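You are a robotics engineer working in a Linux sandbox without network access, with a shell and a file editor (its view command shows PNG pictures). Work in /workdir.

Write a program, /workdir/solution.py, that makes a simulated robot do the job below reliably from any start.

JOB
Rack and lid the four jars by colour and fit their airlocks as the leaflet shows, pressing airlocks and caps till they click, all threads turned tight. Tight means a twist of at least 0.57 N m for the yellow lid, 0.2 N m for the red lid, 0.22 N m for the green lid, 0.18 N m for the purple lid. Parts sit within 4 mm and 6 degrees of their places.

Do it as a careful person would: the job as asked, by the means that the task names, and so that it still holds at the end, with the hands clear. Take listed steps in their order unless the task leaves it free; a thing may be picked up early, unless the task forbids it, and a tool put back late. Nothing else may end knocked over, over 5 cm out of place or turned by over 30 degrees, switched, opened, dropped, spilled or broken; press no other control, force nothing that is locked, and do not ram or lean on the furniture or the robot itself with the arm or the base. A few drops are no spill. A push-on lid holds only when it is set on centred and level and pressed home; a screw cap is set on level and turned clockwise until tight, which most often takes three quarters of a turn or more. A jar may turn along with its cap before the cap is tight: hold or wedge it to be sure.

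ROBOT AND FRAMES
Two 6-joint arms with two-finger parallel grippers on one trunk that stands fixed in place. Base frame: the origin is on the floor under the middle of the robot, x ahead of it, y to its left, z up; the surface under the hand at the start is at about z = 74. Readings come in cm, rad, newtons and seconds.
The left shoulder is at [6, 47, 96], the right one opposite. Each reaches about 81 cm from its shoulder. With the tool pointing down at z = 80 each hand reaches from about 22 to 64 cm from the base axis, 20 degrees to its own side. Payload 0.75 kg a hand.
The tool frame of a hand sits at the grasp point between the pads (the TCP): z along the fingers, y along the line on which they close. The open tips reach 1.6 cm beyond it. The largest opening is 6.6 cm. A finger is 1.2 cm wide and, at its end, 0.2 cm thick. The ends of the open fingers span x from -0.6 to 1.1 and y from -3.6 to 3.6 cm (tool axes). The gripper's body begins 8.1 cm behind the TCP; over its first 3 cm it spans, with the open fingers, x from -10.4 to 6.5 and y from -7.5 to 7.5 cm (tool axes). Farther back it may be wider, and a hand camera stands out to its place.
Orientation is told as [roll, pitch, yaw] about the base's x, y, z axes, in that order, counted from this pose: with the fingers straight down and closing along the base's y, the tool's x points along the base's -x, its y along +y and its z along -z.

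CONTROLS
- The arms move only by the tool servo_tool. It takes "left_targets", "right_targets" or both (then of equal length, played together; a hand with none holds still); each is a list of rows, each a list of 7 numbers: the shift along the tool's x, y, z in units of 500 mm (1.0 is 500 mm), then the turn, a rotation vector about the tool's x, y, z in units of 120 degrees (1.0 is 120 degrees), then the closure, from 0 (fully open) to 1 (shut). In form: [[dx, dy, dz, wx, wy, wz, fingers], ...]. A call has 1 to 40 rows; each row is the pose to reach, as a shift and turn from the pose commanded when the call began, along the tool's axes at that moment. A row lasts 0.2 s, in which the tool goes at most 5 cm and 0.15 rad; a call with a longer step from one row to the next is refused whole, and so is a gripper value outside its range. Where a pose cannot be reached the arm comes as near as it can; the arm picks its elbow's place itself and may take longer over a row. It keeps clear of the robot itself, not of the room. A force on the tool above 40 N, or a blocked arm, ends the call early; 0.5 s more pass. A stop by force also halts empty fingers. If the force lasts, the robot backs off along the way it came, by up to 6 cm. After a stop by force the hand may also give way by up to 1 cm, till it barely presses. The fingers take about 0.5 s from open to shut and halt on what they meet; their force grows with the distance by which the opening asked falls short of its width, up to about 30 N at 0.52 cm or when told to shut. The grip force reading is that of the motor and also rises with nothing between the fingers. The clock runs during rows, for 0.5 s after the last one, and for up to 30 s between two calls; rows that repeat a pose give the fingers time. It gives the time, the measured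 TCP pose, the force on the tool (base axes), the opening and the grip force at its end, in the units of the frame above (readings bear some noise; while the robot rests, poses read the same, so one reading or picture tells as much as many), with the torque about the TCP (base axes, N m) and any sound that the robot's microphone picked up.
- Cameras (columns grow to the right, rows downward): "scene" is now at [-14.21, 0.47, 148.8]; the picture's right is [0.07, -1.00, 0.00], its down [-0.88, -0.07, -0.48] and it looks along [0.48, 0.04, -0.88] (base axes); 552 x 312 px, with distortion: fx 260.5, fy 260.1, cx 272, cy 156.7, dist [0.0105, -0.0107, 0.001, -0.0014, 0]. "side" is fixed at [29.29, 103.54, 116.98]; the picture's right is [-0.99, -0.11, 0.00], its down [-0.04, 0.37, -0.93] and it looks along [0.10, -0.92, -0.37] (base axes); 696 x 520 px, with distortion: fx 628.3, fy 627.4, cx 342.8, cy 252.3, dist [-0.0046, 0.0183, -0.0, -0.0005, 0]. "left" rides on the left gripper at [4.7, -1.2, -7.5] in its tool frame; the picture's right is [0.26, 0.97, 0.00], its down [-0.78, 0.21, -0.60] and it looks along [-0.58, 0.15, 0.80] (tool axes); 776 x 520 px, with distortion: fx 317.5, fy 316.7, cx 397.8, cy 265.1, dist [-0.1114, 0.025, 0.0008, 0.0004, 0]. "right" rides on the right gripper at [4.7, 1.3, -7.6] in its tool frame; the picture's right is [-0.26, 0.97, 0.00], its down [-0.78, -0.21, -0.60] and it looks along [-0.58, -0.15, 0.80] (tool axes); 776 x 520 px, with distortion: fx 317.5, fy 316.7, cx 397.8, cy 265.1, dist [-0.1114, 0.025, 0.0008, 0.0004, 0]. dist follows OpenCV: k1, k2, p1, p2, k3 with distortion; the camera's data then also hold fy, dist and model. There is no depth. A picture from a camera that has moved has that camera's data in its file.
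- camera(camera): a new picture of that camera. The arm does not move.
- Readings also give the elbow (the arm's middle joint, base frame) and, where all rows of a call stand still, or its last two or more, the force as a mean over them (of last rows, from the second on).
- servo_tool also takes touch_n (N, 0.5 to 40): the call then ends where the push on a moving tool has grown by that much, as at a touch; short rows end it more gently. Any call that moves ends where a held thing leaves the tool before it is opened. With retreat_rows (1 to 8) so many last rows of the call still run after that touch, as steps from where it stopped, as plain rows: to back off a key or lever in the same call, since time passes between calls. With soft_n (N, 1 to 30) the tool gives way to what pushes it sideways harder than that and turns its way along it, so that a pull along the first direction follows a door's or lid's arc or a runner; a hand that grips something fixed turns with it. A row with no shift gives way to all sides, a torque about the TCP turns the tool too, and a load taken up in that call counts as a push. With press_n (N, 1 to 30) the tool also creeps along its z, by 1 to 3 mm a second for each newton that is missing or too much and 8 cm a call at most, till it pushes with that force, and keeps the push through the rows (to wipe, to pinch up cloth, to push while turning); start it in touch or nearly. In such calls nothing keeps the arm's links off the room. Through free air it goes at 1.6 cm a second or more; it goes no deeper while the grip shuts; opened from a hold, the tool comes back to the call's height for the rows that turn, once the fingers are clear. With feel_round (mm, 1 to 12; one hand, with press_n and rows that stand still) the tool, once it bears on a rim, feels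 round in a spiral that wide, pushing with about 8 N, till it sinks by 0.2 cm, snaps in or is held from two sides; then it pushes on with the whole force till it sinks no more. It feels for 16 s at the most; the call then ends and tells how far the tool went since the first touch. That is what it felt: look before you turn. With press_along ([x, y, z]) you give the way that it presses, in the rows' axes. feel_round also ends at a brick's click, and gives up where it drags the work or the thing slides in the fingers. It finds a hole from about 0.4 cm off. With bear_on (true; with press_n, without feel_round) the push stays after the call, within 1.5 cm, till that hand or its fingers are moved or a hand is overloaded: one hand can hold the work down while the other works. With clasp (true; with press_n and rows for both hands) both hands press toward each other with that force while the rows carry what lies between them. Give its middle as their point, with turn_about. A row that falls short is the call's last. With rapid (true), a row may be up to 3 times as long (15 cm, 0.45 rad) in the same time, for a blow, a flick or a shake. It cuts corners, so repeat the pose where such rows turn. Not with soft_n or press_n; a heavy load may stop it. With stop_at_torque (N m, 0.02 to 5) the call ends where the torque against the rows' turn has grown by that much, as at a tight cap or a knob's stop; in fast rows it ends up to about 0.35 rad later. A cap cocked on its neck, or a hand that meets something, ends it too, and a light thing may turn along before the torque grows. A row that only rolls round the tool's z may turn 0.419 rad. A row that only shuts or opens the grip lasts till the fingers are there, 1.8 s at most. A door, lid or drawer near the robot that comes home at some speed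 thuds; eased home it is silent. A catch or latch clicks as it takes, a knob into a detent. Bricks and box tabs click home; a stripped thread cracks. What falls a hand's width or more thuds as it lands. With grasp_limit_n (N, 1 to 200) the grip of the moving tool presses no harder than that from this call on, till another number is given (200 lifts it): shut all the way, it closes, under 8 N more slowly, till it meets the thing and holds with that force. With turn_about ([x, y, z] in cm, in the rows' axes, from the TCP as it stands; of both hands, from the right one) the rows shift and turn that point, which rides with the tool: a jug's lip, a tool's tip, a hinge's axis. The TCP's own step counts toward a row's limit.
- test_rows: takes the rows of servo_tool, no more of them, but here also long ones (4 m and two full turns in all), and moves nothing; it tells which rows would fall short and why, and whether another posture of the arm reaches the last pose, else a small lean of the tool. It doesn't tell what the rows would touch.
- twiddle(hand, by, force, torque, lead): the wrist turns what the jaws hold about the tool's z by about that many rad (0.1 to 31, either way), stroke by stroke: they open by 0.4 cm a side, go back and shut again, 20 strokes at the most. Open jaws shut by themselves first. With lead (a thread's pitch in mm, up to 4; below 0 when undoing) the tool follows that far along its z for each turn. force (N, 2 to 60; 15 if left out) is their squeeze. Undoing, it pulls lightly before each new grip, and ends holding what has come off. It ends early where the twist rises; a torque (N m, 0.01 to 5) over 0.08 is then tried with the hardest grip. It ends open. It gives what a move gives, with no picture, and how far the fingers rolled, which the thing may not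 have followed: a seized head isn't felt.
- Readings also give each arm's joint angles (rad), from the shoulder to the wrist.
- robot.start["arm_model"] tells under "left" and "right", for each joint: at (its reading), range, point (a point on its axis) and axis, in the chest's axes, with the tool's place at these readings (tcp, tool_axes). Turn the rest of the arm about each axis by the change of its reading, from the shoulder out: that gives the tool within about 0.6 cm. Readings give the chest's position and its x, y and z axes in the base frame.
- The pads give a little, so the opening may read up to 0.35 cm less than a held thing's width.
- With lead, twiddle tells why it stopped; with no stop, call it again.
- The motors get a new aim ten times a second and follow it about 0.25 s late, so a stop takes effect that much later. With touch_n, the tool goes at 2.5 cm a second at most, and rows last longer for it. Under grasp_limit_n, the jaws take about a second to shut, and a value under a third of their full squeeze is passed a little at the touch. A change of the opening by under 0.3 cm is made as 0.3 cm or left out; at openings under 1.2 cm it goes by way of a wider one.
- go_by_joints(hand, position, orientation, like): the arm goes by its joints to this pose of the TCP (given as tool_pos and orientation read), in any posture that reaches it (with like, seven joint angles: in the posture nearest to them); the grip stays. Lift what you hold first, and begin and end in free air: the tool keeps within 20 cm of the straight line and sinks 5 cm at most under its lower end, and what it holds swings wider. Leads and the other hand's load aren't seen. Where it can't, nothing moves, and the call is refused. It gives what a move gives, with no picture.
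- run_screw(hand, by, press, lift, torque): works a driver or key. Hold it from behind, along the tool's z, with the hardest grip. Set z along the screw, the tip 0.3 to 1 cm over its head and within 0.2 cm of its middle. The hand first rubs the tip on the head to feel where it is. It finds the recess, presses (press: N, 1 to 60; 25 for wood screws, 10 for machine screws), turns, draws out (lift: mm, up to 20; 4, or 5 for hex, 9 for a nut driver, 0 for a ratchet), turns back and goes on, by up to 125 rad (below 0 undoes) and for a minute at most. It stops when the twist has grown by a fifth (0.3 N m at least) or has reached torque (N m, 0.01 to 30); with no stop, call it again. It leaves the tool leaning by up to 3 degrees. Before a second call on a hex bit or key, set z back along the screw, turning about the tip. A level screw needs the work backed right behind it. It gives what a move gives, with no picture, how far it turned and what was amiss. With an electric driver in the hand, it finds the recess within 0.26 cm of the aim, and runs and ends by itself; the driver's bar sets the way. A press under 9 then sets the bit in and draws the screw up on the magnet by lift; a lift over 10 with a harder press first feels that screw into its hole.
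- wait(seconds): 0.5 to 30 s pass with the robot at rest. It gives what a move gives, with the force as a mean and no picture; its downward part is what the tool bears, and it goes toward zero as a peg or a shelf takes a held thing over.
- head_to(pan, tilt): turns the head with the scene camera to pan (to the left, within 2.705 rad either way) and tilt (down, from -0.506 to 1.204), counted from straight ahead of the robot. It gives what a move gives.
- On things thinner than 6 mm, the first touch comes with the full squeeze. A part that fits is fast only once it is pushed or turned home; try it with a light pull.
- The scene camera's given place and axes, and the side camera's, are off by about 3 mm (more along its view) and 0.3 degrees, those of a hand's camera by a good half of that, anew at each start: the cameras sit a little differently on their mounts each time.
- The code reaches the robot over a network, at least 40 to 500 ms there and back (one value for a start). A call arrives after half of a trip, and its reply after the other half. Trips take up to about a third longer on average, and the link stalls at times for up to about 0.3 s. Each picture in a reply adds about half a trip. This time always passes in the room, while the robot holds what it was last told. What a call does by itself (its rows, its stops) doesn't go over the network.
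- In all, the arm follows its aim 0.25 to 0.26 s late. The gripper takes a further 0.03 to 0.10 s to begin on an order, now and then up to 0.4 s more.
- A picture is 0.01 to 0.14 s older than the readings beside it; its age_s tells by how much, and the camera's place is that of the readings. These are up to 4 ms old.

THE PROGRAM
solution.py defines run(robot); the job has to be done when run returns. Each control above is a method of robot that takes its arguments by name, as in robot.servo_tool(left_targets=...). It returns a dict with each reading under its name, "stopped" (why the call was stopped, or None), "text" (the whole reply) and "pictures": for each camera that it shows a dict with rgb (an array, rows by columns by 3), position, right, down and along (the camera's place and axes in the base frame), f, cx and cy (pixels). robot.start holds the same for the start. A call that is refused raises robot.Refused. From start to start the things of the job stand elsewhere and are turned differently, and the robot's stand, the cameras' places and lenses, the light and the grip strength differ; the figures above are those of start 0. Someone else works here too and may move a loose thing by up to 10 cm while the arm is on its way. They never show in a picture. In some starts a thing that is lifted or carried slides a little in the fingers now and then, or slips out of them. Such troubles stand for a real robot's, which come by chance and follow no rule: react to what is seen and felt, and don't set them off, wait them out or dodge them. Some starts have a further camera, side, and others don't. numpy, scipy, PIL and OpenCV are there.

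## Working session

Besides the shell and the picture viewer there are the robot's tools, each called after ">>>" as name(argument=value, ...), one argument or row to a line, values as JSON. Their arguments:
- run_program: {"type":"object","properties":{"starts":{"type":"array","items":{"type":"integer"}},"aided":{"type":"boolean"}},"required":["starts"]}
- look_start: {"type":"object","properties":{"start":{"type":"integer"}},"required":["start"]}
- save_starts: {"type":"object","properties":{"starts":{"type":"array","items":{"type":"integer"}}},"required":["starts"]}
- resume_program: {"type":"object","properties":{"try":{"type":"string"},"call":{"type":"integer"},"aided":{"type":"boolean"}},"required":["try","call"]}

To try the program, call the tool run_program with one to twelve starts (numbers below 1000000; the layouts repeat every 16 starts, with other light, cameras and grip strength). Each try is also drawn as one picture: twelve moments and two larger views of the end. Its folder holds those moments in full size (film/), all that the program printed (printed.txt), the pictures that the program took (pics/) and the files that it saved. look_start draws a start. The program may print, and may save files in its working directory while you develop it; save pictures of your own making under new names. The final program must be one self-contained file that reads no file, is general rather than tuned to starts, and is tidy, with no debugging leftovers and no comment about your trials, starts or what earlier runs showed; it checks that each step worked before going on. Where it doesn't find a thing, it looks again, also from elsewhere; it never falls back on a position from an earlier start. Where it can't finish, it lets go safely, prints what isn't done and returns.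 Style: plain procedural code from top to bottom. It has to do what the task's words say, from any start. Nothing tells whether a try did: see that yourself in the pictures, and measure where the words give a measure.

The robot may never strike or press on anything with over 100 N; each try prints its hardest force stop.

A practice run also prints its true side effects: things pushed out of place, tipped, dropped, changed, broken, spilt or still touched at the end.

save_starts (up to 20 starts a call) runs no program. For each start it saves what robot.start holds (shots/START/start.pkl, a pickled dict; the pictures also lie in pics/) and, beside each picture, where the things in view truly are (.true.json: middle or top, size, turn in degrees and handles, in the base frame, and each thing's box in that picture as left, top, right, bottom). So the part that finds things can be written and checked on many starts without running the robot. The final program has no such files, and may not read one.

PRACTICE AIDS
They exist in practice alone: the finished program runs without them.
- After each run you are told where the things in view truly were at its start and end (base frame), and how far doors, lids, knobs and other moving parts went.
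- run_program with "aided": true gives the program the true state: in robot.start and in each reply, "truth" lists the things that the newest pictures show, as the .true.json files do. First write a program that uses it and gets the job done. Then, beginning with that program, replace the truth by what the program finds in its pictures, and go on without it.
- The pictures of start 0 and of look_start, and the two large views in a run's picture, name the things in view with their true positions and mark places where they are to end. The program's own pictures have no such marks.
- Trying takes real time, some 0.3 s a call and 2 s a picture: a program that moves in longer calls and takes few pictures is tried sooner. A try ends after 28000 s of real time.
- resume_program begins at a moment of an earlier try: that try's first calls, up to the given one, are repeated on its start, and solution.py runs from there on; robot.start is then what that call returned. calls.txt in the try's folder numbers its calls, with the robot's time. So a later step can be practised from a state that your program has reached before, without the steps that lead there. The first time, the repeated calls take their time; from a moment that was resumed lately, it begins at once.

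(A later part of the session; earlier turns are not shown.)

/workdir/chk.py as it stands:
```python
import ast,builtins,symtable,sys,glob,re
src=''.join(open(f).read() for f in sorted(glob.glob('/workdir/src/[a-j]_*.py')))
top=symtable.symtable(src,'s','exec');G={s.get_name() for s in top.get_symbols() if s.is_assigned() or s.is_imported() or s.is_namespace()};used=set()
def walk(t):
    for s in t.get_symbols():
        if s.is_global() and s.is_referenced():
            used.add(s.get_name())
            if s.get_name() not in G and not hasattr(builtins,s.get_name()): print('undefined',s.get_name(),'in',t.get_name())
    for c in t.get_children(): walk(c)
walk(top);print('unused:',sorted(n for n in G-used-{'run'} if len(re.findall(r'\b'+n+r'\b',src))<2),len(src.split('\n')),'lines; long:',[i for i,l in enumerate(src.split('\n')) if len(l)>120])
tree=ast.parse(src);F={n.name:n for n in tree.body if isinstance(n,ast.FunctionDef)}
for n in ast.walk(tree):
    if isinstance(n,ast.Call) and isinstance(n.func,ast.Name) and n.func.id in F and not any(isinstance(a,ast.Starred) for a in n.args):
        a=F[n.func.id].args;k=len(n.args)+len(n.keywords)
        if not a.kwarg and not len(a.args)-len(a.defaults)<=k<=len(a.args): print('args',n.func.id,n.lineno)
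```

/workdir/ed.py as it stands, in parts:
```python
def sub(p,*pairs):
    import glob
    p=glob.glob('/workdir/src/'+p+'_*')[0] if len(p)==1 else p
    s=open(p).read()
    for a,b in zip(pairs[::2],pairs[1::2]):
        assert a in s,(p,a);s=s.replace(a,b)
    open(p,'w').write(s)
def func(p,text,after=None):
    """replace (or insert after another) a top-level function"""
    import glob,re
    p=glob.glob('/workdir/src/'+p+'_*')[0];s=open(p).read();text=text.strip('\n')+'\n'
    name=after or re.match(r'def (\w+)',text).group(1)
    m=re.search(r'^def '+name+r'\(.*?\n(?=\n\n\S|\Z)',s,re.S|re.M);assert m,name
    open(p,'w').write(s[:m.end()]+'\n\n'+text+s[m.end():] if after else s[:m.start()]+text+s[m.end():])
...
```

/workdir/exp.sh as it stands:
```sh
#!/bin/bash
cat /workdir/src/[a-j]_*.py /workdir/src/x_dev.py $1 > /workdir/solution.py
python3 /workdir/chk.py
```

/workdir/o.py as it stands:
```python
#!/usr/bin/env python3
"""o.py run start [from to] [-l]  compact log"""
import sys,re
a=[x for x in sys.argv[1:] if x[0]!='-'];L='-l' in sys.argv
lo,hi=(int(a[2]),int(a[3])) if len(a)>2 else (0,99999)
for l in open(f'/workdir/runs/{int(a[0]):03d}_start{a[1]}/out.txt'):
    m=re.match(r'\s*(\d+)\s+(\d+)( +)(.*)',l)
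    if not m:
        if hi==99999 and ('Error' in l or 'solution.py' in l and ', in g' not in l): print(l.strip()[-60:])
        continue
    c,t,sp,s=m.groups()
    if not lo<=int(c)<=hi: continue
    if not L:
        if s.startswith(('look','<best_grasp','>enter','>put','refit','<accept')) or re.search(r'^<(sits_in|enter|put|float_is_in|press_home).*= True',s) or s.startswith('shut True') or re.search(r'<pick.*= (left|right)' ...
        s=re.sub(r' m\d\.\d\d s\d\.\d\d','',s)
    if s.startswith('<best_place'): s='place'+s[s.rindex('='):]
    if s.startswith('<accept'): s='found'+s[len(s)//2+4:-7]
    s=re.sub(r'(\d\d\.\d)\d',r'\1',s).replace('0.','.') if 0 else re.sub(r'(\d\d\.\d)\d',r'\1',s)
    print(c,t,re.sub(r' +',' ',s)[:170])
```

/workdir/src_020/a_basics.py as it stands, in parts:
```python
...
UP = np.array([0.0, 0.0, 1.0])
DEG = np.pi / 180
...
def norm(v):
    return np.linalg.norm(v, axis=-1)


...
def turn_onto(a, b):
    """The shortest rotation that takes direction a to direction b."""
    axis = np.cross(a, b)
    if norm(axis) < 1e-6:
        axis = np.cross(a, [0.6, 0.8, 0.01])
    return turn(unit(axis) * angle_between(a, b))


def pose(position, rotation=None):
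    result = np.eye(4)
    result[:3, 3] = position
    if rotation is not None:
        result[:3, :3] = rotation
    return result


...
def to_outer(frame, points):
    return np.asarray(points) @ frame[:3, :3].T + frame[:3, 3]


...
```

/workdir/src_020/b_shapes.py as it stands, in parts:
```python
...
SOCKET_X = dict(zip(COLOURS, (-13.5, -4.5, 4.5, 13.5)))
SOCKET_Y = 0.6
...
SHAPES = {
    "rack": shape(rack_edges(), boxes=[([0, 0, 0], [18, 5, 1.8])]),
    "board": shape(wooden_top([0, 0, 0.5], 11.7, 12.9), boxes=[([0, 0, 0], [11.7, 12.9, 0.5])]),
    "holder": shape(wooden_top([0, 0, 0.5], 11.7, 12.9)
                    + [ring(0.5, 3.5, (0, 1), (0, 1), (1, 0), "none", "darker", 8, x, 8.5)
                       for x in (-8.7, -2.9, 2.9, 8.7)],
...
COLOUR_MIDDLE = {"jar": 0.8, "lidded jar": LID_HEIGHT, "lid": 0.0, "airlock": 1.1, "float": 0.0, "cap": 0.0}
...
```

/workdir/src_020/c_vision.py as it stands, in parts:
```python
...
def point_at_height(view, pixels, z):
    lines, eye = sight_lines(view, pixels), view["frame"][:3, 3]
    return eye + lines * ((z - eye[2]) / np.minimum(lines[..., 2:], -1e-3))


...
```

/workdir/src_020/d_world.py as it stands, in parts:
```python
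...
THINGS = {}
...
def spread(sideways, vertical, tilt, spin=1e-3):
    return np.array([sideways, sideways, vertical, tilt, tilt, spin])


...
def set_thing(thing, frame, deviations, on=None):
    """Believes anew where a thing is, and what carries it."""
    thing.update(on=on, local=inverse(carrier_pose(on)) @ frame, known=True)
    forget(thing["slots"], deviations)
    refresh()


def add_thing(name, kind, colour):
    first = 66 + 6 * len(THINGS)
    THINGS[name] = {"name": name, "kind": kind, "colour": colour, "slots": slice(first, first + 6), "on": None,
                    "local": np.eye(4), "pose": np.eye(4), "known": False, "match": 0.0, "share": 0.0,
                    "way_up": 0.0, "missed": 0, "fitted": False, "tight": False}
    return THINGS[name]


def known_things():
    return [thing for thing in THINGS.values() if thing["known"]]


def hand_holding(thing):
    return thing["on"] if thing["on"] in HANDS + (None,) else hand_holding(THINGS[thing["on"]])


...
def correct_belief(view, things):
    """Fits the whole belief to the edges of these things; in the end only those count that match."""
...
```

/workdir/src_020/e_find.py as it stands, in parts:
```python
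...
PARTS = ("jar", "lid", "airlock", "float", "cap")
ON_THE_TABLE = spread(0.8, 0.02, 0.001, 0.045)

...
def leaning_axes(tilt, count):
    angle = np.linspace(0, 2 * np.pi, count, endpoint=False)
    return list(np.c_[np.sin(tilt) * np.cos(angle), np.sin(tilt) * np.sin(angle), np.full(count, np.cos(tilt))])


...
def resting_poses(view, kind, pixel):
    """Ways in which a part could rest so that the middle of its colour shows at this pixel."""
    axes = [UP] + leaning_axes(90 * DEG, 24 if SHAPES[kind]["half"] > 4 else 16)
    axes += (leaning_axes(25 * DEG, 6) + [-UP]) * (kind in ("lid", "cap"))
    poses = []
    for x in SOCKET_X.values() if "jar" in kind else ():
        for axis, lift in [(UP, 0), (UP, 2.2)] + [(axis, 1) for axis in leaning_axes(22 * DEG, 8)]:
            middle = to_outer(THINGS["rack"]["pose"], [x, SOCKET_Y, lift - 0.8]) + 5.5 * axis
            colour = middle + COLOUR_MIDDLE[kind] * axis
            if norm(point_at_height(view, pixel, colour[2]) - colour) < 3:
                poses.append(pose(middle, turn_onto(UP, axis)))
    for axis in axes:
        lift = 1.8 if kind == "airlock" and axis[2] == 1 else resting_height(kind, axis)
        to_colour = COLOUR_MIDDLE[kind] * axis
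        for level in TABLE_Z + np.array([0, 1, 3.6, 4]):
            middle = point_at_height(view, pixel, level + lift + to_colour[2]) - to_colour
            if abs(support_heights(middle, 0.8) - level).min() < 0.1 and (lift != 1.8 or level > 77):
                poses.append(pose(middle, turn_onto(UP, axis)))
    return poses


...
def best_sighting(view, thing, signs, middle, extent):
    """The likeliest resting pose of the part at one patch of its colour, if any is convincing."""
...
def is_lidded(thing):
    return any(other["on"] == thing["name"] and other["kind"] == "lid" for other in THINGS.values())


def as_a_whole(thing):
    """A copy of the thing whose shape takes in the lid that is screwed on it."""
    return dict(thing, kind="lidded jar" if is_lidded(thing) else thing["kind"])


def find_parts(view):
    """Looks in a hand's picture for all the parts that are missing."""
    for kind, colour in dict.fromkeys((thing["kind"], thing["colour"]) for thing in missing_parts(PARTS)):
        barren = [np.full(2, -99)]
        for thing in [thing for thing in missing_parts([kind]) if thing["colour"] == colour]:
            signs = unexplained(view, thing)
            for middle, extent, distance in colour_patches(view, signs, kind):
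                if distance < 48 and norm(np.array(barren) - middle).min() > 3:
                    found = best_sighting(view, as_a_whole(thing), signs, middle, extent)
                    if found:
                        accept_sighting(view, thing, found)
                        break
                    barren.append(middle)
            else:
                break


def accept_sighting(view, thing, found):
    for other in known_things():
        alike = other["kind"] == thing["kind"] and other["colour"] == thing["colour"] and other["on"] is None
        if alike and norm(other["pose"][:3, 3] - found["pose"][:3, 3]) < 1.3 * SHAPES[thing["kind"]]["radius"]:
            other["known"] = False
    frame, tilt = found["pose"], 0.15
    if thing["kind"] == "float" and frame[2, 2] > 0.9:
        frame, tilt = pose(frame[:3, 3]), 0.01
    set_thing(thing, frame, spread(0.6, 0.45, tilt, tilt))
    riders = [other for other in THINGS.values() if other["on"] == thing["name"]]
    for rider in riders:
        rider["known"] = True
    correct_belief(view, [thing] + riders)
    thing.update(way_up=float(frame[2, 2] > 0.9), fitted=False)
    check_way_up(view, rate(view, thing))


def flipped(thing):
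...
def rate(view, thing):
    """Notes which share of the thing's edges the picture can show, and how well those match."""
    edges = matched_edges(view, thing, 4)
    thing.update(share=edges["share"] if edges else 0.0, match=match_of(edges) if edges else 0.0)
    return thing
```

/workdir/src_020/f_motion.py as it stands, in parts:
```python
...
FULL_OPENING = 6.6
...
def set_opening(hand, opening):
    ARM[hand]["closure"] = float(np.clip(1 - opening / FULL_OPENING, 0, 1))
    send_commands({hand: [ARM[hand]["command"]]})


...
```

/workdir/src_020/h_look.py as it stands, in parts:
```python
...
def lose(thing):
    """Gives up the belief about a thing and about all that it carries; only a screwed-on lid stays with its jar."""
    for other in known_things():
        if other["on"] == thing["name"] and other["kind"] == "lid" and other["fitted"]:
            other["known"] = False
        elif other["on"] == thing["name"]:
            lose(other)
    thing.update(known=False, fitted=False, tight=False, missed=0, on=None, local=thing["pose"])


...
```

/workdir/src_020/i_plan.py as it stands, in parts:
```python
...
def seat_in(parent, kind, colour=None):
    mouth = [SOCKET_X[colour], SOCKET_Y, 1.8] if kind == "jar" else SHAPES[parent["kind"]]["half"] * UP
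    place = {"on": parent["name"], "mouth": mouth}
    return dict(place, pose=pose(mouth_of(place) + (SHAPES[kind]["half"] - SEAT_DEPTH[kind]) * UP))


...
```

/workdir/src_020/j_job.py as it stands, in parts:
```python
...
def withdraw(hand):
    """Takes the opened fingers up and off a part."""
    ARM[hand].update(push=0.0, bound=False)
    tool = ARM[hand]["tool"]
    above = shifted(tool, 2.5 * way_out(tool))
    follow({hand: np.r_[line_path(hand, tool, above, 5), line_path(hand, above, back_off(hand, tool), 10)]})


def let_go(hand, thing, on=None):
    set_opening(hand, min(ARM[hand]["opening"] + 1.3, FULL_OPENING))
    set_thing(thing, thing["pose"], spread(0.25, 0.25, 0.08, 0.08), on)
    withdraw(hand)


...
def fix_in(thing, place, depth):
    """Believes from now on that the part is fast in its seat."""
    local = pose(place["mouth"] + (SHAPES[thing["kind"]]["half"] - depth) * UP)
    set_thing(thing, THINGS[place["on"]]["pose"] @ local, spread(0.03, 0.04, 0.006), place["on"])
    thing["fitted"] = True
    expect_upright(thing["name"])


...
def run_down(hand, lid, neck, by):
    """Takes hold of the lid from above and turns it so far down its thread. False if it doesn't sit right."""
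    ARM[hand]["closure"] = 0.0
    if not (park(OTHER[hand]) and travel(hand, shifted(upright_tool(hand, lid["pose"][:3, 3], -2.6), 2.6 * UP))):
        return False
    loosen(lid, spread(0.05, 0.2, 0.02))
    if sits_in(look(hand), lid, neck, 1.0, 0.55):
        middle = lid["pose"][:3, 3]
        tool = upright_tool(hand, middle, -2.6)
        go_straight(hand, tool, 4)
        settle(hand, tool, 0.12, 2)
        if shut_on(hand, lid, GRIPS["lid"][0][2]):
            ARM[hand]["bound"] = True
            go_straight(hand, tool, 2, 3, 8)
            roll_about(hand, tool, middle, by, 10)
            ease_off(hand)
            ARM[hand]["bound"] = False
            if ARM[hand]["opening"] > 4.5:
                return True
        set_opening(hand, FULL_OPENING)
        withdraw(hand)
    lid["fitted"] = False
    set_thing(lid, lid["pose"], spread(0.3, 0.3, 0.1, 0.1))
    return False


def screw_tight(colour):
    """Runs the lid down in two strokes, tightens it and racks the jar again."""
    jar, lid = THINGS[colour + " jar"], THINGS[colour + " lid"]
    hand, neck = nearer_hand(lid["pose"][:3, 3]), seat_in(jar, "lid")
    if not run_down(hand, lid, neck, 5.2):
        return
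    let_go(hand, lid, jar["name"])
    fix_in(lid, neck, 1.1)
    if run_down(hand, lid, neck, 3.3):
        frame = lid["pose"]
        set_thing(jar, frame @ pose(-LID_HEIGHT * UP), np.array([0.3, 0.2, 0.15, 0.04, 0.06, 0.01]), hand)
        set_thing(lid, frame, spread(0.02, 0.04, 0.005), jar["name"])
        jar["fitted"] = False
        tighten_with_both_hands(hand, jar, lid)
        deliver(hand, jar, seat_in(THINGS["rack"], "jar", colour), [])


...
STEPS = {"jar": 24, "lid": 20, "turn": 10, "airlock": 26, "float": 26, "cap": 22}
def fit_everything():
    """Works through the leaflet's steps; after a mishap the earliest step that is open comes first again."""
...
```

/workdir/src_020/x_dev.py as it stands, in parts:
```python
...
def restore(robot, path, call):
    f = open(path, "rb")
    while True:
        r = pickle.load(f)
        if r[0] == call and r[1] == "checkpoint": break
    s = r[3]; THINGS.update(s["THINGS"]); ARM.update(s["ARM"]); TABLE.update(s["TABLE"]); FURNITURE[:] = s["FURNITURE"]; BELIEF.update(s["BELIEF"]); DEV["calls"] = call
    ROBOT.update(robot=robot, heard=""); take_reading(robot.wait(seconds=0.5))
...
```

```bash
cd /workdir && cat src/i_plan.py; cat src/x_dev.py | head -80; cat dev.py
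```

```text
# ---------------------------------------------------------------- choosing grasps
# A grip is a height on the part's axis, how far beyond the TCP that point lies, the width there,
# and 1 if the fingers close on the part's ends instead of its sides.
# A hold is the tool's pose in the part's frame; it may be spun freely about the part's axis.
# A place has the pose of the part in it and, unless it is flat ground, the thing whose mouth takes the part.

GRIPS = {"jar": [(4.6, 1.0, 4.4, 0), (1.6, 0.6, 5.6, 0)], "lidded jar": [(5.35, 1.0, 5.2, 0), (1.6, 0.6, 5.6, 0)],
         "lid": [(0.15, 1.05, 5.2, 0), (-0.4, 1.05, 5.2, 0)], "cap": [(0.3, 1.15, 3.8, 0), (-0.3, 1.2, 3.8, 0)],
         "airlock": [(2.8, 0.9, 3.2, 0), (1.0, 0.9, 3.2, 0), (-3.3, 1.15, 0.8, 0)],
         "float": [(0.6, 1.1, 2.15, 0), (-1.1, 1.1, 2.15, 0), (0.0, 1.3, 3.4, 1)]}
LOWEST_TIPS = {"jar": 3.0, "lid": -1.2, "airlock": -1.0, "float": -0.5, "cap": -1.0}
SLANTS = np.array([-135, -120, -105, -90, -70, -50, -30, -15, 0, 15, 25, 35, 45, 55, 70, 90, 105, 120, 135]) * DEG
SPINS = np.array([pose(0, turn(angle * UP)) for angle in np.arange(24) * 15 * DEG])
SEAT_DEPTH = {"jar": 2.6, "lid": 0.75, "airlock": 2.4, "float": 1.2, "cap": 0.93}
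DETOUR = 12.0
ON_ITS_SIDE = {"jar": 4, "lid": 25, "airlock": 4, "float": 4, "cap": 25}


def mouth_of(place):
    return to_outer(THINGS[place["on"]]["pose"], place["mouth"])


def seat_in(parent, kind, colour=None):
    mouth = [SOCKET_X[colour], SOCKET_Y, 1.8] if kind == "jar" else SHAPES[parent["kind"]]["half"] * UP
    place = {"on": parent["name"], "mouth": mouth}
    return dict(place, pose=pose(mouth_of(place) + (SHAPES[kind]["half"] - SEAT_DEPTH[kind]) * UP))


def part_on(parent, kind):
    return next((thing for thing in known_things() if thing["on"] == parent["name"] and thing["kind"] == kind), None)


def with_riders(thing):
    return [other["name"] for other in known_things() if thing["name"] in (other["name"], other["on"])]


def grips_of(thing):
    return GRIPS[as_a_whole(thing)["kind"]]


def grasp_costs(hand, tools, opening, ignore):
    """How awkward and how cramped the hand is at each pose."""
    cost = posture_cost(hand, tools) + (tools[..., 2, 1] / 0.35) ** 2 + 4 * ramp(tools[..., 2, 2], -0.9, -0.4) ** 2
    cost[(tools[..., 2, 2] > -0.45) | (abs(tools[..., 2, 1]) > 0.6)] = np.inf
    fine = np.isfinite(cost)
    if fine.any():
        balls = hand_balls(opening)
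        room, room_above = (clearance(pose(rise * UP) @ tools[fine], balls, ignore) for rise in (0, 0.8))
        liftable = np.isfinite(posture_cost(hand, pose(4 * UP) @ tools[fine]))
        cramped = 3 * ramp(-room_above, -0.9, 0) ** 2 + 4 * ramp(-room, -0.4, 0) ** 2
        touching = 100 * ramp(-room, -0.05, 0.35) ** 0.5
        cost[fine] += np.where((room > -0.35) & liftable, cramped + touching, np.inf)
    return cost


def sight_cost(hand, kind, holds):
    """How badly the hand's camera sees a part held like this go into its seat."""
    cameras = holds @ ARM[hand]["mount"]
    line = unit(-(SHAPES[kind]["half"] + 0.5) * UP - cameras[..., :3, 3])
    off_middle = np.arccos((line * cameras[..., :3, 2]).sum(-1)) / DEG
    slant = np.arctan2(-holds[..., 2, 0], -holds[..., 2, 2]) / DEG
    cost = ((slant - (20 if kind == "jar" else 28)) / 14) ** 2
    cost += (kind != "jar") * (np.maximum(off_middle - 36, 0) / 3) ** 2
    tips = holds[..., 2, :] @ [0.3, 0, 1.7, 1]
    return np.where((slant > -12) & (slant < 66) & (tips > LOWEST_TIPS[kind]), cost, np.inf)


def costs_at(place, hand, thing, holds, opening):
    """For each hold, the least cost of the hand with the part in this place, and the tool's pose for it."""
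    tools = place["pose"] @ SPINS @ holds[:, None]
    cost = grasp_costs(hand, tools, opening, with_riders(thing) + [place["on"]])
    if "mouth" in place:
        cost += sight_cost(hand, thing["kind"], holds)[:, None]
    return cost.min(1), tools[np.arange(len(holds)), cost.argmin(1)]


def holds_for(grip, aside):
    height, beyond, _, by_ends = grip
    offset = pose([aside * by_ends - 0.3, aside * (1 - by_ends), -beyond])
    across = turn([90 * DEG * by_ends, 0, 0])
    return np.array([pose(height * UP, across @ pointing(0, slant)) @ offset for slant in SLANTS])


def all_costs_at(place, thing, gap=0.8, aside=0.0):
    """costs_at for each hand, grip and slant."""
    found = [[costs_at(place, hand, thing, holds_for(grip, aside), min(grip[2] + 2 * gap, FULL_OPENING))
              for grip in grips_of(thing)] for hand in HANDS]
    cost, tools = (np.array([[pair[i] for pair in row] for row in found]) for i in (0, 1))
    if thing["kind"] == "jar" and place["pose"][2, 2] < 0.8:
        cost[:, 0] = np.inf
    if thing["kind"] == "airlock":
        cost[:, 2, abs(SLANTS) < 65 * DEG] = np.inf
    if thing["kind"] in ("lid", "cap"):
        cost[:, 1, abs(SLANTS) < 95 * DEG] = np.inf
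    return cost, tools


def free_spots(thing):
    """A few roomy, flat spots: handy for the left arm, for the right one, and for both."""
    grid = ground_grid(np.arange(28, 60, 1.5), np.arange(-60, 70, 1.5), TABLE_Z).reshape(-1, 3)
    grid = grid[table_margin(grid) > 8]
    size = max(SHAPES[thing["kind"]]["half"], SHAPES[thing["kind"]]["radius"])
    for board in known_things():
        if board["kind"] in ("board", "holder"):
            grid[(abs(to_inner(board["pose"], grid)[:, :2]) < np.array([11.7, 12.9]) - size - 1).all(1), 2] += 1
    circle, ignore = np.array(leaning_axes(90 * DEG, 16)), with_riders(thing)
    clear = [room_around(grid[:, None] + radius * circle + 0.9 * UP, 0, ignore) > 0.8
             for radius in np.arange(0, size + 6, 1.0)]
    room = np.cumprod(clear, 0).sum(0) - 1 - size
    left, right = (norm((grid - SHOULDER[hand])[:, :2]) for hand in HANDS)
    spots = []
    for cost in [abs(left - 38) + 0.15 * right, abs(right - 38) + 0.15 * left] + [np.maximum(left, right)] * 3:
        cost = np.where(room >= 1, cost - 2.5 * room, np.inf)
        for spot in spots:
            cost[norm(grid - spot) < 5] = np.inf
        if np.isfinite(cost.min()):
            spots.append(grid[np.argmin(cost)])
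    return spots


def stopovers(thing, goal):
    """Places where the part can be put down to be taken anew; a lid or cap stands on edge only to be turned over."""
    kind = thing["kind"]
    upset = any(other["kind"] == kind and other["pose"][2, 2] < 0.5 for other in known_things())
    axes = [UP] * (kind != "airlock") + leaning_axes(90 * DEG, 8) * (upset or kind not in ("lid", "cap"))
    places = [{"on": None, "pose": pose(spot + resting_height(kind, axis) * UP, turn_onto(UP, axis))}
              for spot in free_spots(thing) for axis in axes]
    if kind == "airlock":
        lids = [lid for lid in known_things() if lid["tight"] and lid["name"] != goal["on"]]
        places += [seat_in(lid, kind) for lid in lids if (part_on(lid, kind) or thing) is thing]
    return places


def routes_to(thing, goal):
    """The stopovers with the cost from each on to the goal, and the cost to the goal from each grasp."""
    places = stopovers(thing, goal)
    direct = onward = all_costs_at(goal, thing, 0.5)[0]
    costs = [all_costs_at(place, thing)[0] for place in places]
    for _ in range(3):
        for place, cost in zip(places, costs):
            place["onward"] = DETOUR + ON_ITS_SIDE[thing["kind"]] * (place["pose"][2, 2] < 0.5) + (cost + onward).min()
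        onward = np.min([direct] + [place["onward"] + cost for place, cost in zip(places, costs)], 0)
    return places, onward


def best_grasp(thing, onward):
    """The best way to take a part. In a tight spot the fingers open less, and one passes closer than the other."""
    options = []
    tight = [(0.5, aside, spin, 8) for aside in (-0.28, 0.28) for spin in (-5, 0, 5)]
    for gap, aside, spin, extra in [(1.0, 0, 0, 0), (0.55, 0, 0, 2), (0.55, 0, 7.5, 2)] + tight:
        place = {"on": None, "pose": thing["pose"] @ pose(0, turn(spin * DEG * UP))}
        cost, tools = all_costs_at(place, thing, gap, aside)
        cost = cost + extra + onward + thing.get("failures", 0)
        for number, grip in enumerate(GRIPS["float"] if thing["kind"] == "float" else []):
            cost[:, number] += 60 * ramp(-clearance(tools[:, number], hand_balls(grip[2]), [thing["name"]]), 0, 0.3)
        index = np.unravel_index(np.argmin(cost), cost.shape)
        width = grips_of(thing)[index[1]][2]
        options.append({"cost": cost[index], "index": index, "hand": HANDS[index[0]], "width": width,
                        "opening": min(width + 2 * gap, FULL_OPENING), "hold": inverse(thing["pose"]) @ tools[index]})
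        if cost[index] < 8:
            break
    return min(options, key=lambda option: option["cost"])


def best_place(hand, thing, goal, places):
    """Where to take the held part, as it really sits in the fingers, and the tool's pose there."""
    options = []
    for place in [goal] + places:
        cost, tools = costs_at(place, hand, thing, inverse(thing["local"])[None], ARM[hand]["opening"] + 1)
        options.append((cost[0] + place.get("onward", 0), place, tools[0]))
    return min(options, key=lambda option: option[0])


import os, pickle, time, types, traceback
np.set_printoptions(precision=2, suppress=True, linewidth=190)
DEV = {"calls": 0, "depth": 0, "t0": time.time(), "out": None}
def note(*a): print("%4d %4.0f" % (DEV["calls"], ROBOT.get("reading", {}).get("t", 0)) + " " * DEV["depth"], *a, file=DEV["out"], flush=True)
def slim(r):
    return dict(r, pictures={c: dict(p, rgb=cv2.imencode(".jpg", p["rgb"], [cv2.IMWRITE_JPEG_QUALITY, 97, cv2.IMWRITE_JPEG_SAMPLING_FACTOR, cv2.IMWRITE_JPEG_SAMPLING_FACTOR_444])[1]) for c, p in r.get("pictures", {}).items()})
def state(cov=False): return dict(THINGS=THINGS, ARM=ARM, TABLE=TABLE, FURNITURE=FURNITURE, BELIEF=dict(errors=BELIEF["errors"], cov=BELIEF["cov"] if cov else np.diag(BELIEF["cov"]).copy()))
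def record(*a): pickle.dump((DEV["calls"],) + a, DEV["log"]); DEV["log"].flush()
def logged(robot):
    def wrap(name):
        def call(**kw):
            assert ROBOT["reading"]["t"] < DEV.get("limit", 2600), "too long"
            r = getattr(robot, name)(**kw); DEV["calls"] += 1; record(name, kw, slim(r))
            if "truth" in r: DEV["truth"] = r["truth"]
            x = [l for l in r.get("text", "").split("\n") if "heard" in l]
            if r.get("stopped") or x: note("!!", r.get("stopped"), x, [r.get(h + "_ft_force") for h in HANDS])
            return r
        return call
    return types.SimpleNamespace(start=robot.start, Refused=robot.Refused, **{n: wrap(n) for n in ("servo_tool", "camera", "head_to", "wait")})
def vec(v): return "(" + ",".join("%.2f" % x for x in v) + ")"
def tilt_of(f): return np.arccos(np.clip(f[2, 2], -1, 1)) / DEG
def tell(t):
    s = "%s%s t%.0f m%.2f s%.2f" % (t["name"], vec(t["pose"][:3, 3]), tilt_of(t["pose"]), t["match"], t["share"])
    T = DEV.get("truth", [])
    if T and THINGS["rack"]["known"]:
        off = THINGS["rack"]["pose"][:3, 3] - T[0]["centre"]
        c = [(norm(t["pose"][:3, 3] - off - x["centre"]), i) for i, x in enumerate(T) if x["name"].endswith(t["kind"]) and x["name"].startswith(t["colour"])]
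        if c and min(c)[0] < 3: x = T[min(c)[1]]; s += " err%s T%d" % (vec(t["pose"][:3, 3] - off - x["centre"]), x["tilt"])
    return s
def short(a):
    if isinstance(a, dict):
        if "kind" in a: return tell(a)
        if "hold" in a: return "grasp %s g%d sl%.0f c%.1f o%.1f" % (a["hand"], a["index"][1], SLANTS[a["index"][2]] / DEG, a["cost"], a["opening"])
        if "pose" in a: return "@%s%s t%.0f" % (a.get("on"), vec(a["pose"][:3, 3]), tilt_of(a["pose"]))
        return ""
    if isinstance(a, np.ndarray): return vec(a[:3, 3]) if a.shape == (4, 4) else vec(a) if a.shape == (3,) else ""
    if isinstance(a, tuple): return " ".join(map(short, a))
    if isinstance(a, list): return ""
    return "%.2f" % a if isinstance(a, float) else str(a)
def trace(name, before=True, after=True, save=False):
    f = globals()[name]
    def g(*a, **k):
        if save: record("checkpoint", name, state(True))
        if before: note(">" + name, short(a))
        focus = DEV.get("focus"); DEV["focus"] = next((x for x in a if isinstance(x, dict) and "kind" in x), focus); DEV["depth"] += 1
        try: r = f(*a, **k)
        finally: DEV["depth"] -= 1; DEV["focus"] = focus
        if after is True or (after == "fail" and not r): note("<" + name, "" if before else short(a), "=", short(r))
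        return r
    globals()[name] = g
for n in ("fit_one", "screw_tight", "slide_rack"): trace(n, after=False, save=True)
for n in ("survey", "search", "enter", "set_aside"): trace(n)
for n in ("bring", "put", "tighten_with_both_hands"): trace(n, after=False)
for n in ("pick", "press_home", "sits_in", "float_is_in", "twist_felt", "twist_tight", "lose", "accept_sighting", "best_place", "best_grasp"): trace(n, before=False)
for n in ("travel", "go_to_see", "follow", "reach_round", "run_down"): trace(n, before=False, after="fail")
_look, _run, _shut, _refit = look, run, shut_on, refit
def look(hand, roughly=False):
    v = _look(hand, roughly); record("look", {k: v[k] for k in ("frame", "camera")}, state()); t = DEV.get("focus")
    note("look", hand[0], tell(t) if t else "", "rack m%.2f" % THINGS["rack"]["match"], *(["in" + vec(t["local"][:3, 3])] if t and t["on"] in HANDS else []))
    return v
def shut_on(hand, thing, width):
    r = _shut(hand, thing, width); note("shut", r, ARM[hand]["opening"], ROBOT["reading"][hand + "_finger_force"]); return r
def refit(view, thing):
    m, p = thing["match"], thing["pose"]; _refit(view, thing)
    if thing["match"] != m: note("refit m%.2f" % m, vec(thing["pose"][:3, 3] - p[:3, 3]), tell(thing))
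def restore(robot, path, call):
    f = open(path, "rb")
    while True:
        r = pickle.load(f)
        if r[0] == call and r[1] == "checkpoint": break
    s = r[3]; THINGS.update(s["THINGS"]); ARM.update(s["ARM"]); TABLE.update(s["TABLE"]); FURNITURE[:] = s["FURNITURE"]; BELIEF.update(s["BELIEF"]); DEV["calls"] = call
    ROBOT.update(robot=robot, heard=""); take_reading(robot.wait(seconds=0.5))
def run(robot):
    DEV.update(out=open("out.txt", "w"), log=open("log.pkl", "wb")); record("start", {}, slim(robot.start))
    try: globals().get("experiment", _run)(logged(robot))
    except Exception: note(traceback.format_exc()); print(traceback.format_exc()[-300:])
    note("END", [next_step(c) for c in COLOURS], "real %.0f cpu %.0f" % (time.time() - DEV["t0"], time.process_time()))
    for t in known_things(): note("  ", tell(t), t["on"])
"""offline helpers"""
import glob,pickle,sys,json,time
import numpy as np, cv2
np.set_printoptions(precision=2,suppress=True,linewidth=190)
for _f in sorted(glob.glob('/workdir/src/[a-j]_*.py')): exec(compile(open(_f).read(),_f,'exec'),globals())
def from_truth(T):
    out=[]
    for i,t in enumerate(T):
        w=t['name'].split();k=w[-1]
        R=turn([0,0,t['yaw']*DEG]) if k=='rack' else np.eye(3)
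        out.append({'name':f'{k}{i}','kind':k,'colour':w[0],'pose':pose(t['centre'],R),'tilt':t['tilt']})
    return out
def draw(view,things,scene=None,sc=2,mask=True):
    im=cv2.resize(view['rgb'].astype(np.uint8),None,fx=sc,fy=sc,interpolation=cv2.INTER_CUBIC)
    if mask:
        cs,_=cv2.findContours(cv2.resize(view['hidden'],None,fx=sc,fy=sc),cv2.RETR_LIST,cv2.CHAIN_APPROX_NONE);cv2.drawContours(im,cs,-1,(90,90,255),1)
    for t in things:
        e=visible_edges(view,t,scene if scene is not None else things)
        if not len(e['pixels']): continue
        search_edges(view,e,t['colour'],3);g=agreement(e['offset'],e['score'],np.zeros(len(e['pixels'])),1.2).max(1)
        for p,a in zip(e['pixels'],g): cv2.circle(im,tuple((((p+.5)*sc-.5)*16).astype(int)),16,(0,255,255) if a>.3 else (255,0,255),-1,cv2.LINE_AA,4)
    return im
def show(ims,cols=2,name='a'):
    h=max(i.shape[0] for i in ims);w=max(i.shape[1] for i in ims);W=np.zeros((h*((len(ims)+cols-1)//cols),w*min(cols,len(ims)),3),np.uint8)
    for k,i in enumerate(ims): W[k//cols*h:k//cols*h+i.shape[0],k%cols*w:k%cols*w+i.shape[1]]=i
    cv2.imwrite(f'/workdir/v/{name}.png',W[...,::-1])
def load_views(s,run='011'):
    L=pickle.load(open(f'/workdir/runs/{run}_start{s}/log.pkl','rb'));V,T=pickle.load(open(f'/workdir/runs/{run}_start{s}/views.pkl','rb'));out=[]
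    for tag,i,d,tools in V:
        p=dict(L[i][2]['pictures'][d['camera']]);p['rgb']=cv2.imdecode(p['rgb'],1);v=make_view(p);v.update(d,tag=tag,raw=p['rgb'],tools=tools,index=i)
        if d['camera'] in HANDS: hide_fingers(v,tools[d['camera']],6.6)
        out.append(v)
    return out,T
def crop(v,p,half,size=200,im=None):
    c=project(v,np.array(p));k=v['lens'][0]/norm(v['frame'][:3,3]-p)*half;s=size/2/k
    return cv2.warpAffine(v['raw'] if im is None else im,np.array([[s,0,size/2-s*c[0]],[0,s,size/2-s*c[1]]]),(size,size),flags=cv2.INTER_CUBIC)
def label(im,t): cv2.putText(im,t,(2,11),0,.4,(0,0,0),3);cv2.putText(im,t,(2,11),0,.4,(255,255,0));return im
_LOGS={}
def log_of(run,s):
    if (run,s) not in _LOGS:
        f=open(f'/workdir/runs/{run:03d}_start{s}/log.pkl','rb');out=[]
        try:
            while True: out.append(pickle.load(f))
        except EOFError: pass
        _LOGS[run,s]=out
    return _LOGS[run,s]
def set_state(st):
    st=pickle.loads(pickle.dumps(st));THINGS.clear();THINGS.update(st['THINGS']);ARM.update(st['ARM']);TABLE.update(st['TABLE']);FURNITURE[:]=st['FURNITURE'];BELIEF.update(st['BELIEF'])
    if BELIEF['cov'].ndim==1: BELIEF['cov']=np.diag(BELIEF['cov'])
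def view_at(run,s,call):
    """the view of the look at or before this call, with the state after it"""
    L=log_of(run,s);r=[r for r in L if r[1]=='look' and r[0]<=call][-1];c=[x for x in L if x[0]==r[0] and x[1]=='camera'][0]
    set_state(r[3]);cam=r[2]['camera'];p=dict(c[3]['pictures'][cam]);p['rgb']=cv2.imdecode(p['rgb'],1);v=make_view(p);v['told']=v['frame'];v.update(r[2],raw=p['rgb'],truth=c[3].get('truth'),call=r[0])
    hide_fingers(v,ARM[cam]['tool'],ARM[cam]['opening']);return v
def snap(run,s,call,name=None,half=5,size=330,marks=True):
    v=view_at(run,s,call)
    if name is None: return label(cv2.resize(draw(v,known_things(),sc=1) if marks else v['raw'],None,fx=size/520,fy=size/520,interpolation=cv2.INTER_AREA)[::-1,::-1].copy(),f'{s}:{v["call"]}')
    p=THINGS[name]['pose'][:3,3];c=project(v,p);k=v['lens'][0]/norm(v['frame'][:3,3]-p)*half;sc=size/2/k
    im=cv2.warpAffine(v['raw'],np.array([[sc,0,size/2-sc*c[0]],[0,sc,size/2-sc*c[1]]]),(size,size),flags=cv2.INTER_CUBIC)
    for t in known_things() if marks else ():
        e=matched_edges(v,t,3)
        if e:
            g=agreement(e['offset'],e['score'],np.zeros(len(e['pixels'])),1.5).max(1)
            for q,a in zip(e['pixels'],g): cv2.circle(im,tuple(np.clip(((q-c)*sc+size/2)*16,-9999,99999).astype(int).tolist()),20,(0,255,255) if a>.3 else (255,0,255),-1,cv2.LINE_AA,4)
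    return label(im[::-1,::-1].copy(),f'{s}:{v["call"]} {name} m{THINGS[name]["match"]:.2f}')
```

```bash
cd /workdir && cat ed.py | head -40; ls ex; cat ex/$(ls -t ex | head -1); grep -n "SURE_MATCH =\|FIRST_MATCH =\|COLOUR_MIDDLE =\|LID_HEIGHT =" -A1 src/*.py; for s in 321 328 330; do echo == $s; grep -n '!! .*force\|!! .*block' runs/020_start$s/out.txt | cut -c1-260; done
```

```text
def sub(p,*pairs):
    import glob
    p=glob.glob('/workdir/src/'+p+'_*')[0] if len(p)==1 else p
    s=open(p).read()
    for a,b in zip(pairs[::2],pairs[1::2]):
        assert a in s,(p,a);s=s.replace(a,b)
    open(p,'w').write(s)
def func(p,text,after=None):
    """replace (or insert after another) a top-level function"""
    import glob,re
    p=glob.glob('/workdir/src/'+p+'_*')[0];s=open(p).read();text=text.strip('\n')+'\n'
    name=after or re.match(r'def (\w+)',text).group(1)
    m=re.search(r'^def '+name+r'\(.*?\n(?=\n\n\S|\Z)',s,re.S|re.M);assert m,name
    open(p,'w').write(s[:m.end()]+'\n\n'+text+s[m.end():] if after else s[:m.start()]+text+s[m.end():])
def drop(p,name):
    import glob,re
    p=glob.glob('/workdir/src/'+p+'_*')[0];s=open(p).read()
    m=re.search(r'\n\n^def '+name+r'\(.*?\n(?=\n\n\S|\Z)',s,re.S|re.M);assert m,name
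    open(p,'w').write(s[:m.start()]+s[m.end():])
crack.py
e1.py
e2.py
e3.py
e4.py
e5.py
e6.py
e7.py
flip.py
def experiment(robot):
    global check_way_up
    begin(robot); survey(); real = check_way_up
    for name in ("red lid", "cap", "yellow lid", "cap"):
        t = THINGS.get(name) or max((c for c in known_things() if c["kind"] == "cap" and not c.get("used")), key=lambda c: c["pose"][2, 2]); t["used"] = 1
        for phase in (0, 1):
            check_way_up = real if phase else (lambda view, thing: None)
            GRIPS["lid"][1] = (-0.4 if phase else -0.6, 1.05, 5.2, 0)
            if not phase: t.update(local=flipped(t)); refresh()
            else:
                where = t["pose"][:3, 3]; lose(t)
                for k in range(4):
                    v = look_at(where, k, 20 + 3 * (k % 2)); note("VIEW", tell(t), t["way_up"], v and way_up_evidence(v, t))
            for _ in range(5):
                if not t["known"] or t["pose"][2, 2] > 0.9: break
                spot = min(free_spots(t), key=lambda s: norm(s - t["pose"][:3, 3]))
                goal = {"on": None, "pose": pose(spot + resting_height(t["kind"], UP) * UP + 0.3 * UP * (t["kind"] == "lid" and not phase))}
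                places, onward = routes_to(t, goal)
                if phase: make_sure_of(t)
                hand = pick(t, onward)
                if hand: deliver(hand, t, goal, places)
            note("PHASE", phase, tell(t), t["known"], t["way_up"])
src/b_shapes.py:71:LID_HEIGHT = 5.2
src/b_shapes.py-72-SHAPES = {
--
src/b_shapes.py:101:COLOUR_MIDDLE = {"jar": 0.8, "lidded jar": LID_HEIGHT, "lid": 0.0, "airlock": 1.1, "float": 0.0, "cap": 0.0}
src/b_shapes.py:102:SURE_MATCH = {"rack": 0.5, "board": 0.4, "holder": 0.4, "lidded jar": 0.65,
src/b_shapes.py-103-              "jar": 0.52, "lid": 0.62, "airlock": 0.5, "float": 0.65, "cap": 0.7}
src/b_shapes.py:104:FIRST_MATCH = {**SURE_MATCH, "cap": 0.88, "lidded jar": 0.55}
src/b_shapes.py-105-
== 321
374: 551 1035      !! stopped in row 7 (right hand): the force on the tool passed its limit at 40 N (the readings are from after the stop); the commanded pose is now the measured one ['heard: snap'] [[-0.3, -0.4, -0.2], [-5.1, -11.0, -1.9]]
== 328
407: 567 1156      !! stopped in row 7 (right hand): the force on the tool passed its limit at 40 N (the readings are from after the stop); the commanded pose is now the measured one ['heard: snap'] [[-2.0, -0.9, -2.5], [-3.8, -10.2, -1.4]]
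== 330
566: 791 1511      !! stopped in row 6 (right hand): the force on the tool passed its limit at 40 N (the readings are from after the stop); the commanded pose is now the measured one ['heard: snap'] [[-0.3, 0.0, -0.1], [-2.9, -11.4, -1.7]]
```

```bash
cd /workdir && PYTHONPATH=/workdir python3 - <<'E'
from ed import *
sub('d','''"fitted": False, "tight": False}''','''"fitted": False, "screwed": False, "tight": False}''')
sub('h','''        if other["on"] == thing["name"] and other["kind"] == "lid" and other["fitted"]:''','''        if other["on"] == thing["name"] and other["screwed"]:''',
'''fitted=False, tight=False, missed=0''','''fitted=False, screwed=False, tight=False, missed=0''')
func('e','''
def seated_poses(kind):
    """Ways in which a part could stand or lean in a seat of its kind."""
    if "jar" in kind:
        stances = [(UP, 0), (UP, 2.2)] + [(axis, 1) for axis in leaning_axes(22 * DEG, 8)]
        return [pose(to_outer(THINGS["rack"]["pose"], [x, SOCKET_Y, lift - 0.8]) + 5.5 * axis, turn_onto(UP, axis))
                for x in SOCKET_X.values() for axis, lift in stances]
    stances = [(UP, -0.8)] + [(axis, -0.4) for axis in leaning_axes(14 * DEG, 5)]
    return [seat["pose"] @ pose(SHAPES[seat["kind"]]["half"] * UP, turn_onto(UP, axis))
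            @ pose((SHAPES[kind]["half"] + lift) * UP)
            for seat in known_things() if seat["kind"] == SITS_ON.get(kind) for axis, lift in stances]
''',after='resting_height')
sub('e','''    for x in SOCKET_X.values() if "jar" in kind else ():
        for axis, lift in [(UP, 0), (UP, 2.2)] + [(axis, 1) for axis in leaning_axes(22 * DEG, 8)]:
            middle = to_outer(THINGS["rack"]["pose"], [x, SOCKET_Y, lift - 0.8]) + 5.5 * axis
            colour = middle + COLOUR_MIDDLE[kind] * axis
            if norm(point_at_height(view, pixel, colour[2]) - colour) < 3:
                poses.append(pose(middle, turn_onto(UP, axis)))
''','''    for frame in seated_poses(kind):
        colour = to_outer(frame, COLOUR_MIDDLE[kind] * UP)
        if norm(point_at_height(view, pixel, colour[2]) - colour) < 3:
            poses.append(frame)
''','''ON_THE_TABLE = spread''','''SITS_ON = {"lid": "jar", "airlock": "lid", "cap": "airlock"}
ON_THE_TABLE = spread''',
'''                    found = best_sighting(view, as_a_whole(thing), signs, middle, extent)
''','''                    found = (is_lidded(thing) and best_sighting(view, as_a_whole(thing), signs, middle, extent)
                             or best_sighting(view, thing, signs, middle, extent))
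''',
'''    correct_belief(view, [thing] + riders)
''','''    correct_belief(view, [thing] + riders)
    for rider in riders:
        if is_absent(rate(view, rider)):
            lose(rider)
''')
func('e','''
def is_absent(thing):
    return thing["share"] > 0.5 and thing["match"] < 0.2
''',after='rate')
sub('j','''        set_opening(hand, FULL_OPENING)
        withdraw(hand)
    lid["fitted"] = False
    set_thing(lid, lid["pose"], spread(0.3, 0.3, 0.1, 0.1))
    return False
''','''        set_opening(hand, FULL_OPENING)
        withdraw(hand)
    if is_absent(lid):
        lose(THINGS[neck["on"]])
    else:
        lid.update(fitted=False, screwed=False)
        set_thing(lid, lid["pose"], spread(0.3, 0.3, 0.1, 0.1))
    return False
''','''    if not run_down(hand, lid, neck, 5.2):
        return
    let_go(hand, lid, jar["name"])
    fix_in(lid, neck, 1.1)
    if run_down(hand, lid, neck, 3.3):
''','''    if not lid["screwed"] and run_down(hand, lid, neck, 5.2):
        let_go(hand, lid, jar["name"])
        fix_in(lid, neck, 1.1)
        lid["screwed"] = True
    if lid["screwed"] and run_down(hand, lid, neck, 3.3):
''')
E
cat > ex/tip.py <<'E'
def experiment(robot):
    restore(robot, "/workdir/runs/020_start322/log.pkl", 406)
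    for t in THINGS.values(): t["screwed"] = t["tight"]
    lid, jar = THINGS["green lid"], THINGS["green jar"]
    fix_in(lid, seat_in(jar, "lid"), 1.1); lid["screwed"] = True
    for k in ("airlock", "float", "cap"): STEPS[k] = 0
    fit_everything()
E
./exp.sh ex/tip.py; grep -n "def look\b" -A0 src/*.py; grep -n "on table" src/*.py
```

```text
unused: [] 2406 lines; long: []
src/h_look.py:85:def look(hand, roughly=False):
--
src/x_dev.py:59:def look(hand, roughly=False):
src/e_find.py:201:    if "on table" not in view:
src/e_find.py:207:        view["on table"] = cv2.resize(np.uint8(fine.reshape(points.shape[:2])), (width, height))
src/e_find.py:208:    return (2 * colour_map(view, thing["colour"]) * view["on table"] - 1) * free
```

```bash
cd /workdir && PYTHONPATH=/workdir python3 - <<'E'
from ed import *
sub('e','''    return [seat["pose"] @ pose(SHAPES[seat["kind"]]["half"] * UP, turn_onto(UP, axis))
            @ pose((SHAPES[kind]["half"] + lift) * UP)
            for seat in known_things() if seat["kind"] == SITS_ON.get(kind) for axis, lift in stances]
''','''    mouths = [other["pose"] @ pose(SHAPES[other["kind"]]["half"] * UP) for other in known_things()
              if other["kind"] == SITS_ON.get(kind) and other["pose"][2, 2] > 0.5 and not hand_holding(other)]
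    return [mouth @ pose((SHAPES[kind]["half"] + lift) * axis, turn_onto(UP, axis))
            for mouth in mouths for axis, lift in stances]
''')
E
./exp.sh ex/tip.py
```

```text
unused: [] 2407 lines; long: []
```

>>> resume_program(
  try="020_start322",
  call=406,
  aided=true,
)

```text
start 322: the program ran to its end; ended at 718 s after 0 calls; force stops 0; side effects: none; picture: runs/021_start322/film.png
truly, at the start (base frame, cm): jar rack middle [50.4, 6.6, 75.8], turned -96.0 degrees; yellow banded jar middle [57.9, 33.9, 80.5], turned -87.0 degrees; blue float middle [53.2, -22.6, 76.7], turned -91.0 degrees; red banded jar middle [62.5, 56.0, 79.5], turned 50.0 degrees; blue float middle [46.3, -21.9, 76.7], turned 114.0 degrees; green banded jar middle [48.1, 48.9, 80.5], turned -87.0 degrees; blue float middle [38.8, -28.6, 76.7], turned 44.0 degrees; purple banded jar middle [59.9, 44.1, 80.5], turned -26.0 degrees; blue float middle [56.4, -39.0, 75.7], turned 124.0 degrees; yellow lid middle [39.0, 42.9, 75.9], turned 20.0 degrees; clear airlock middle [58.1, -17.3, 79.8], turned -90.0 degrees; white dust cap middle [44.1, -17.3, 75.6], turned -90.0 degrees; red lid middle [49.1, 33.3, 75.9], turned -87.0 degrees; clear airlock middle [62.3, -23.5, 76.6], turned 176.0 degrees; white dust cap middle [39.6, -23.1, 75.6], turned -90.0 degrees; green lid middle [40.3, 32.8, 75.9], turned -87.0 degrees
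truly, at the end (base frame, cm): jar rack middle [31.3, 8.6, 75.8], turned -89.0 degrees; yellow banded jar middle [31.6, 22.1, 80.5], turned -94.0 degrees; blue float middle [53.2, -22.6, 76.7], turned -91.0 degrees; red banded jar middle [31.7, 13.1, 80.5], turned 22.0 degrees; blue float middle [46.3, -21.9, 76.7], turned 114.0 degrees; green banded jar middle [30.7, 2.7, 81.0], turned -55.0 degrees; blue float middle [38.8, -28.6, 76.7], turned 44.0 degrees; purple banded jar middle [32.0, -4.9, 80.5], turned -101.0 degrees; blue float middle [56.4, -39.0, 75.7], turned 124.0 degrees; yellow lid middle [31.6, 22.1, 85.7], turned 23.0 degrees; clear airlock middle [58.1, -17.3, 79.8], turned -90.0 degrees; white dust cap middle [44.1, -17.3, 75.6], turned -90.0 degrees; red lid middle [31.7, 13.1, 85.7], turned 126.0 degrees; clear airlock middle [62.3, -23.5, 76.6], turned 176.0 degrees; white dust cap middle [39.6, -23.1, 75.6], turned -90.0 degrees; green lid middle [29.1, 1.0, 85.5], turned -41.0 degrees
(robot=robot, heard=""); take_reading(robot.wait(seconds=0.5))
                                                      ~~~~~~~~~~^^^^^^^^^^^^^
  File "solution.py", line 2420, in call
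    assert ROBOT["reading"]["t"] < DEV.get("limit", 2600), "too long"
           ~~~~~^^^^^^^^^^^
KeyError: 'reading'
```

```bash
cd /workdir && sed -i 's/ROBOT.update(robot=robot, heard=""); take_reading/ROBOT.update(robot=robot, heard="", reading=robot.start); take_reading/' src/x_dev.py && ./exp.sh ex/tip.py
```

```text
unused: [] 2407 lines; long: []
```

>>> resume_program(
  try="020_start322",
  call=406,
  aided=true,
)

```text
start 322: the program ran to its end; ended at 963 s after 140 calls; force stops 0; side effects: none; picture: runs/022_start322/film.png
truly, at the start (base frame, cm): jar rack middle [50.4, 6.6, 75.8], turned -96.0 degrees; yellow banded jar middle [57.9, 33.9, 80.5], turned -87.0 degrees; blue float middle [53.2, -22.6, 76.7], turned -91.0 degrees; red banded jar middle [62.5, 56.0, 79.5], turned 50.0 degrees; blue float middle [46.3, -21.9, 76.7], turned 114.0 degrees; green banded jar middle [48.1, 48.9, 80.5], turned -87.0 degrees; blue float middle [38.8, -28.6, 76.7], turned 44.0 degrees; purple banded jar middle [59.9, 44.1, 80.5], turned -26.0 degrees; blue float middle [56.4, -39.0, 75.7], turned 124.0 degrees; yellow lid middle [39.0, 42.9, 75.9], turned 20.0 degrees; clear airlock middle [58.1, -17.3, 79.8], turned -90.0 degrees; white dust cap middle [44.1, -17.3, 75.6], turned -90.0 degrees; red lid middle [49.1, 33.3, 75.9], turned -87.0 degrees; clear airlock middle [62.3, -23.5, 76.6], turned 176.0 degrees; white dust cap middle [39.6, -23.1, 75.6], turned -90.0 degrees; green lid middle [40.3, 32.8, 75.9], turned -87.0 degrees
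truly, at the end (base frame, cm): jar rack middle [31.3, 8.6, 75.8], turned -89.0 degrees; yellow banded jar middle [31.6, 22.1, 80.5], turned -94.0 degrees; blue float middle [53.2, -22.6, 76.7], turned -91.0 degrees; red banded jar middle [31.6, 13.1, 80.5], turned 21.0 degrees; blue float middle [46.3, -21.9, 76.7], turned 114.0 degrees; green banded jar middle [31.9, 4.2, 80.5], turned -14.0 degrees; blue float middle [38.8, -28.6, 76.7], turned 44.0 degrees; purple banded jar middle [32.0, -4.9, 80.5], turned -83.0 degrees; blue float middle [56.4, -39.0, 75.7], turned 124.0 degrees; yellow lid middle [31.6, 22.1, 85.7], turned 23.0 degrees; clear airlock middle [58.1, -17.3, 79.8], turned -90.0 degrees; white dust cap middle [44.1, -17.3, 75.6], turned -90.0 degrees; red lid middle [31.6, 13.1, 85.7], turned 126.0 degrees; clear airlock middle [62.3, -23.5, 76.6], turned 176.0 degrees; white dust cap middle [39.6, -23.1, 75.6], turned -90.0 degrees; green lid middle [31.9, 4.2, 85.7], turned -10.0 degrees
```

```bash
cd /workdir && ./o.py 22 322 0 545 | grep -v twist_felt | head -40
```

```text
407 719 >screw_tight green
409 720 <sits_in green lid(32.3,3.56,85.8) t0 @green jar(32.3,3.55,86.2) t0 1.00 0.55 = False
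409 720 <lose green jar(32.3,3.56,80.5) t0 err(1.19,1.49,-0.50) T28 = None
409 720 <run_down left green lid(32.3,3.56,85.8) t0 @green jar(32.3,3.55,86.2) t0 3.30 = False
409 720 >fit_one jar
409 720 >search 
414 731 <search = True
414 731 >bring green jar(31.2,2.14,81.0) t27 err(0.01,0.07,-0.00) T28 @rack(32.4,3.48,80.5) t0 
424 746 place= 0.15 @rack(32.4,3.48,80.5) t0 (32.2,3.53,87.0)
439 766 >screw_tight green
449 788 >tighten_with_both_hands left green jar(32.6,3.59,80.5) t0 err(0.10,0.02,0.01) T0 green lid(32.6,3.55,85.7) t0 err(0.08,-0.02,0.01) T0
467 816 <twist_tight left 0.22 = True
471 824 place= 2.87 @rack(32.4,3.48,80.5) t0 (32.5,3.63,86.9)
487 847 >screw_tight purple
509 906 >tighten_with_both_hands right purple jar(32.7,-5.55,80.5) t0 err(0.11,0.04,0.05) T1 purple lid(32.7,-5.54,85.7) t0
527 936 <twist_tight right 0.18 = True
531 944 place= 2.50 @rack(32.5,-5.47,80.5) t0 (32.5,-5.35,86.9)
```

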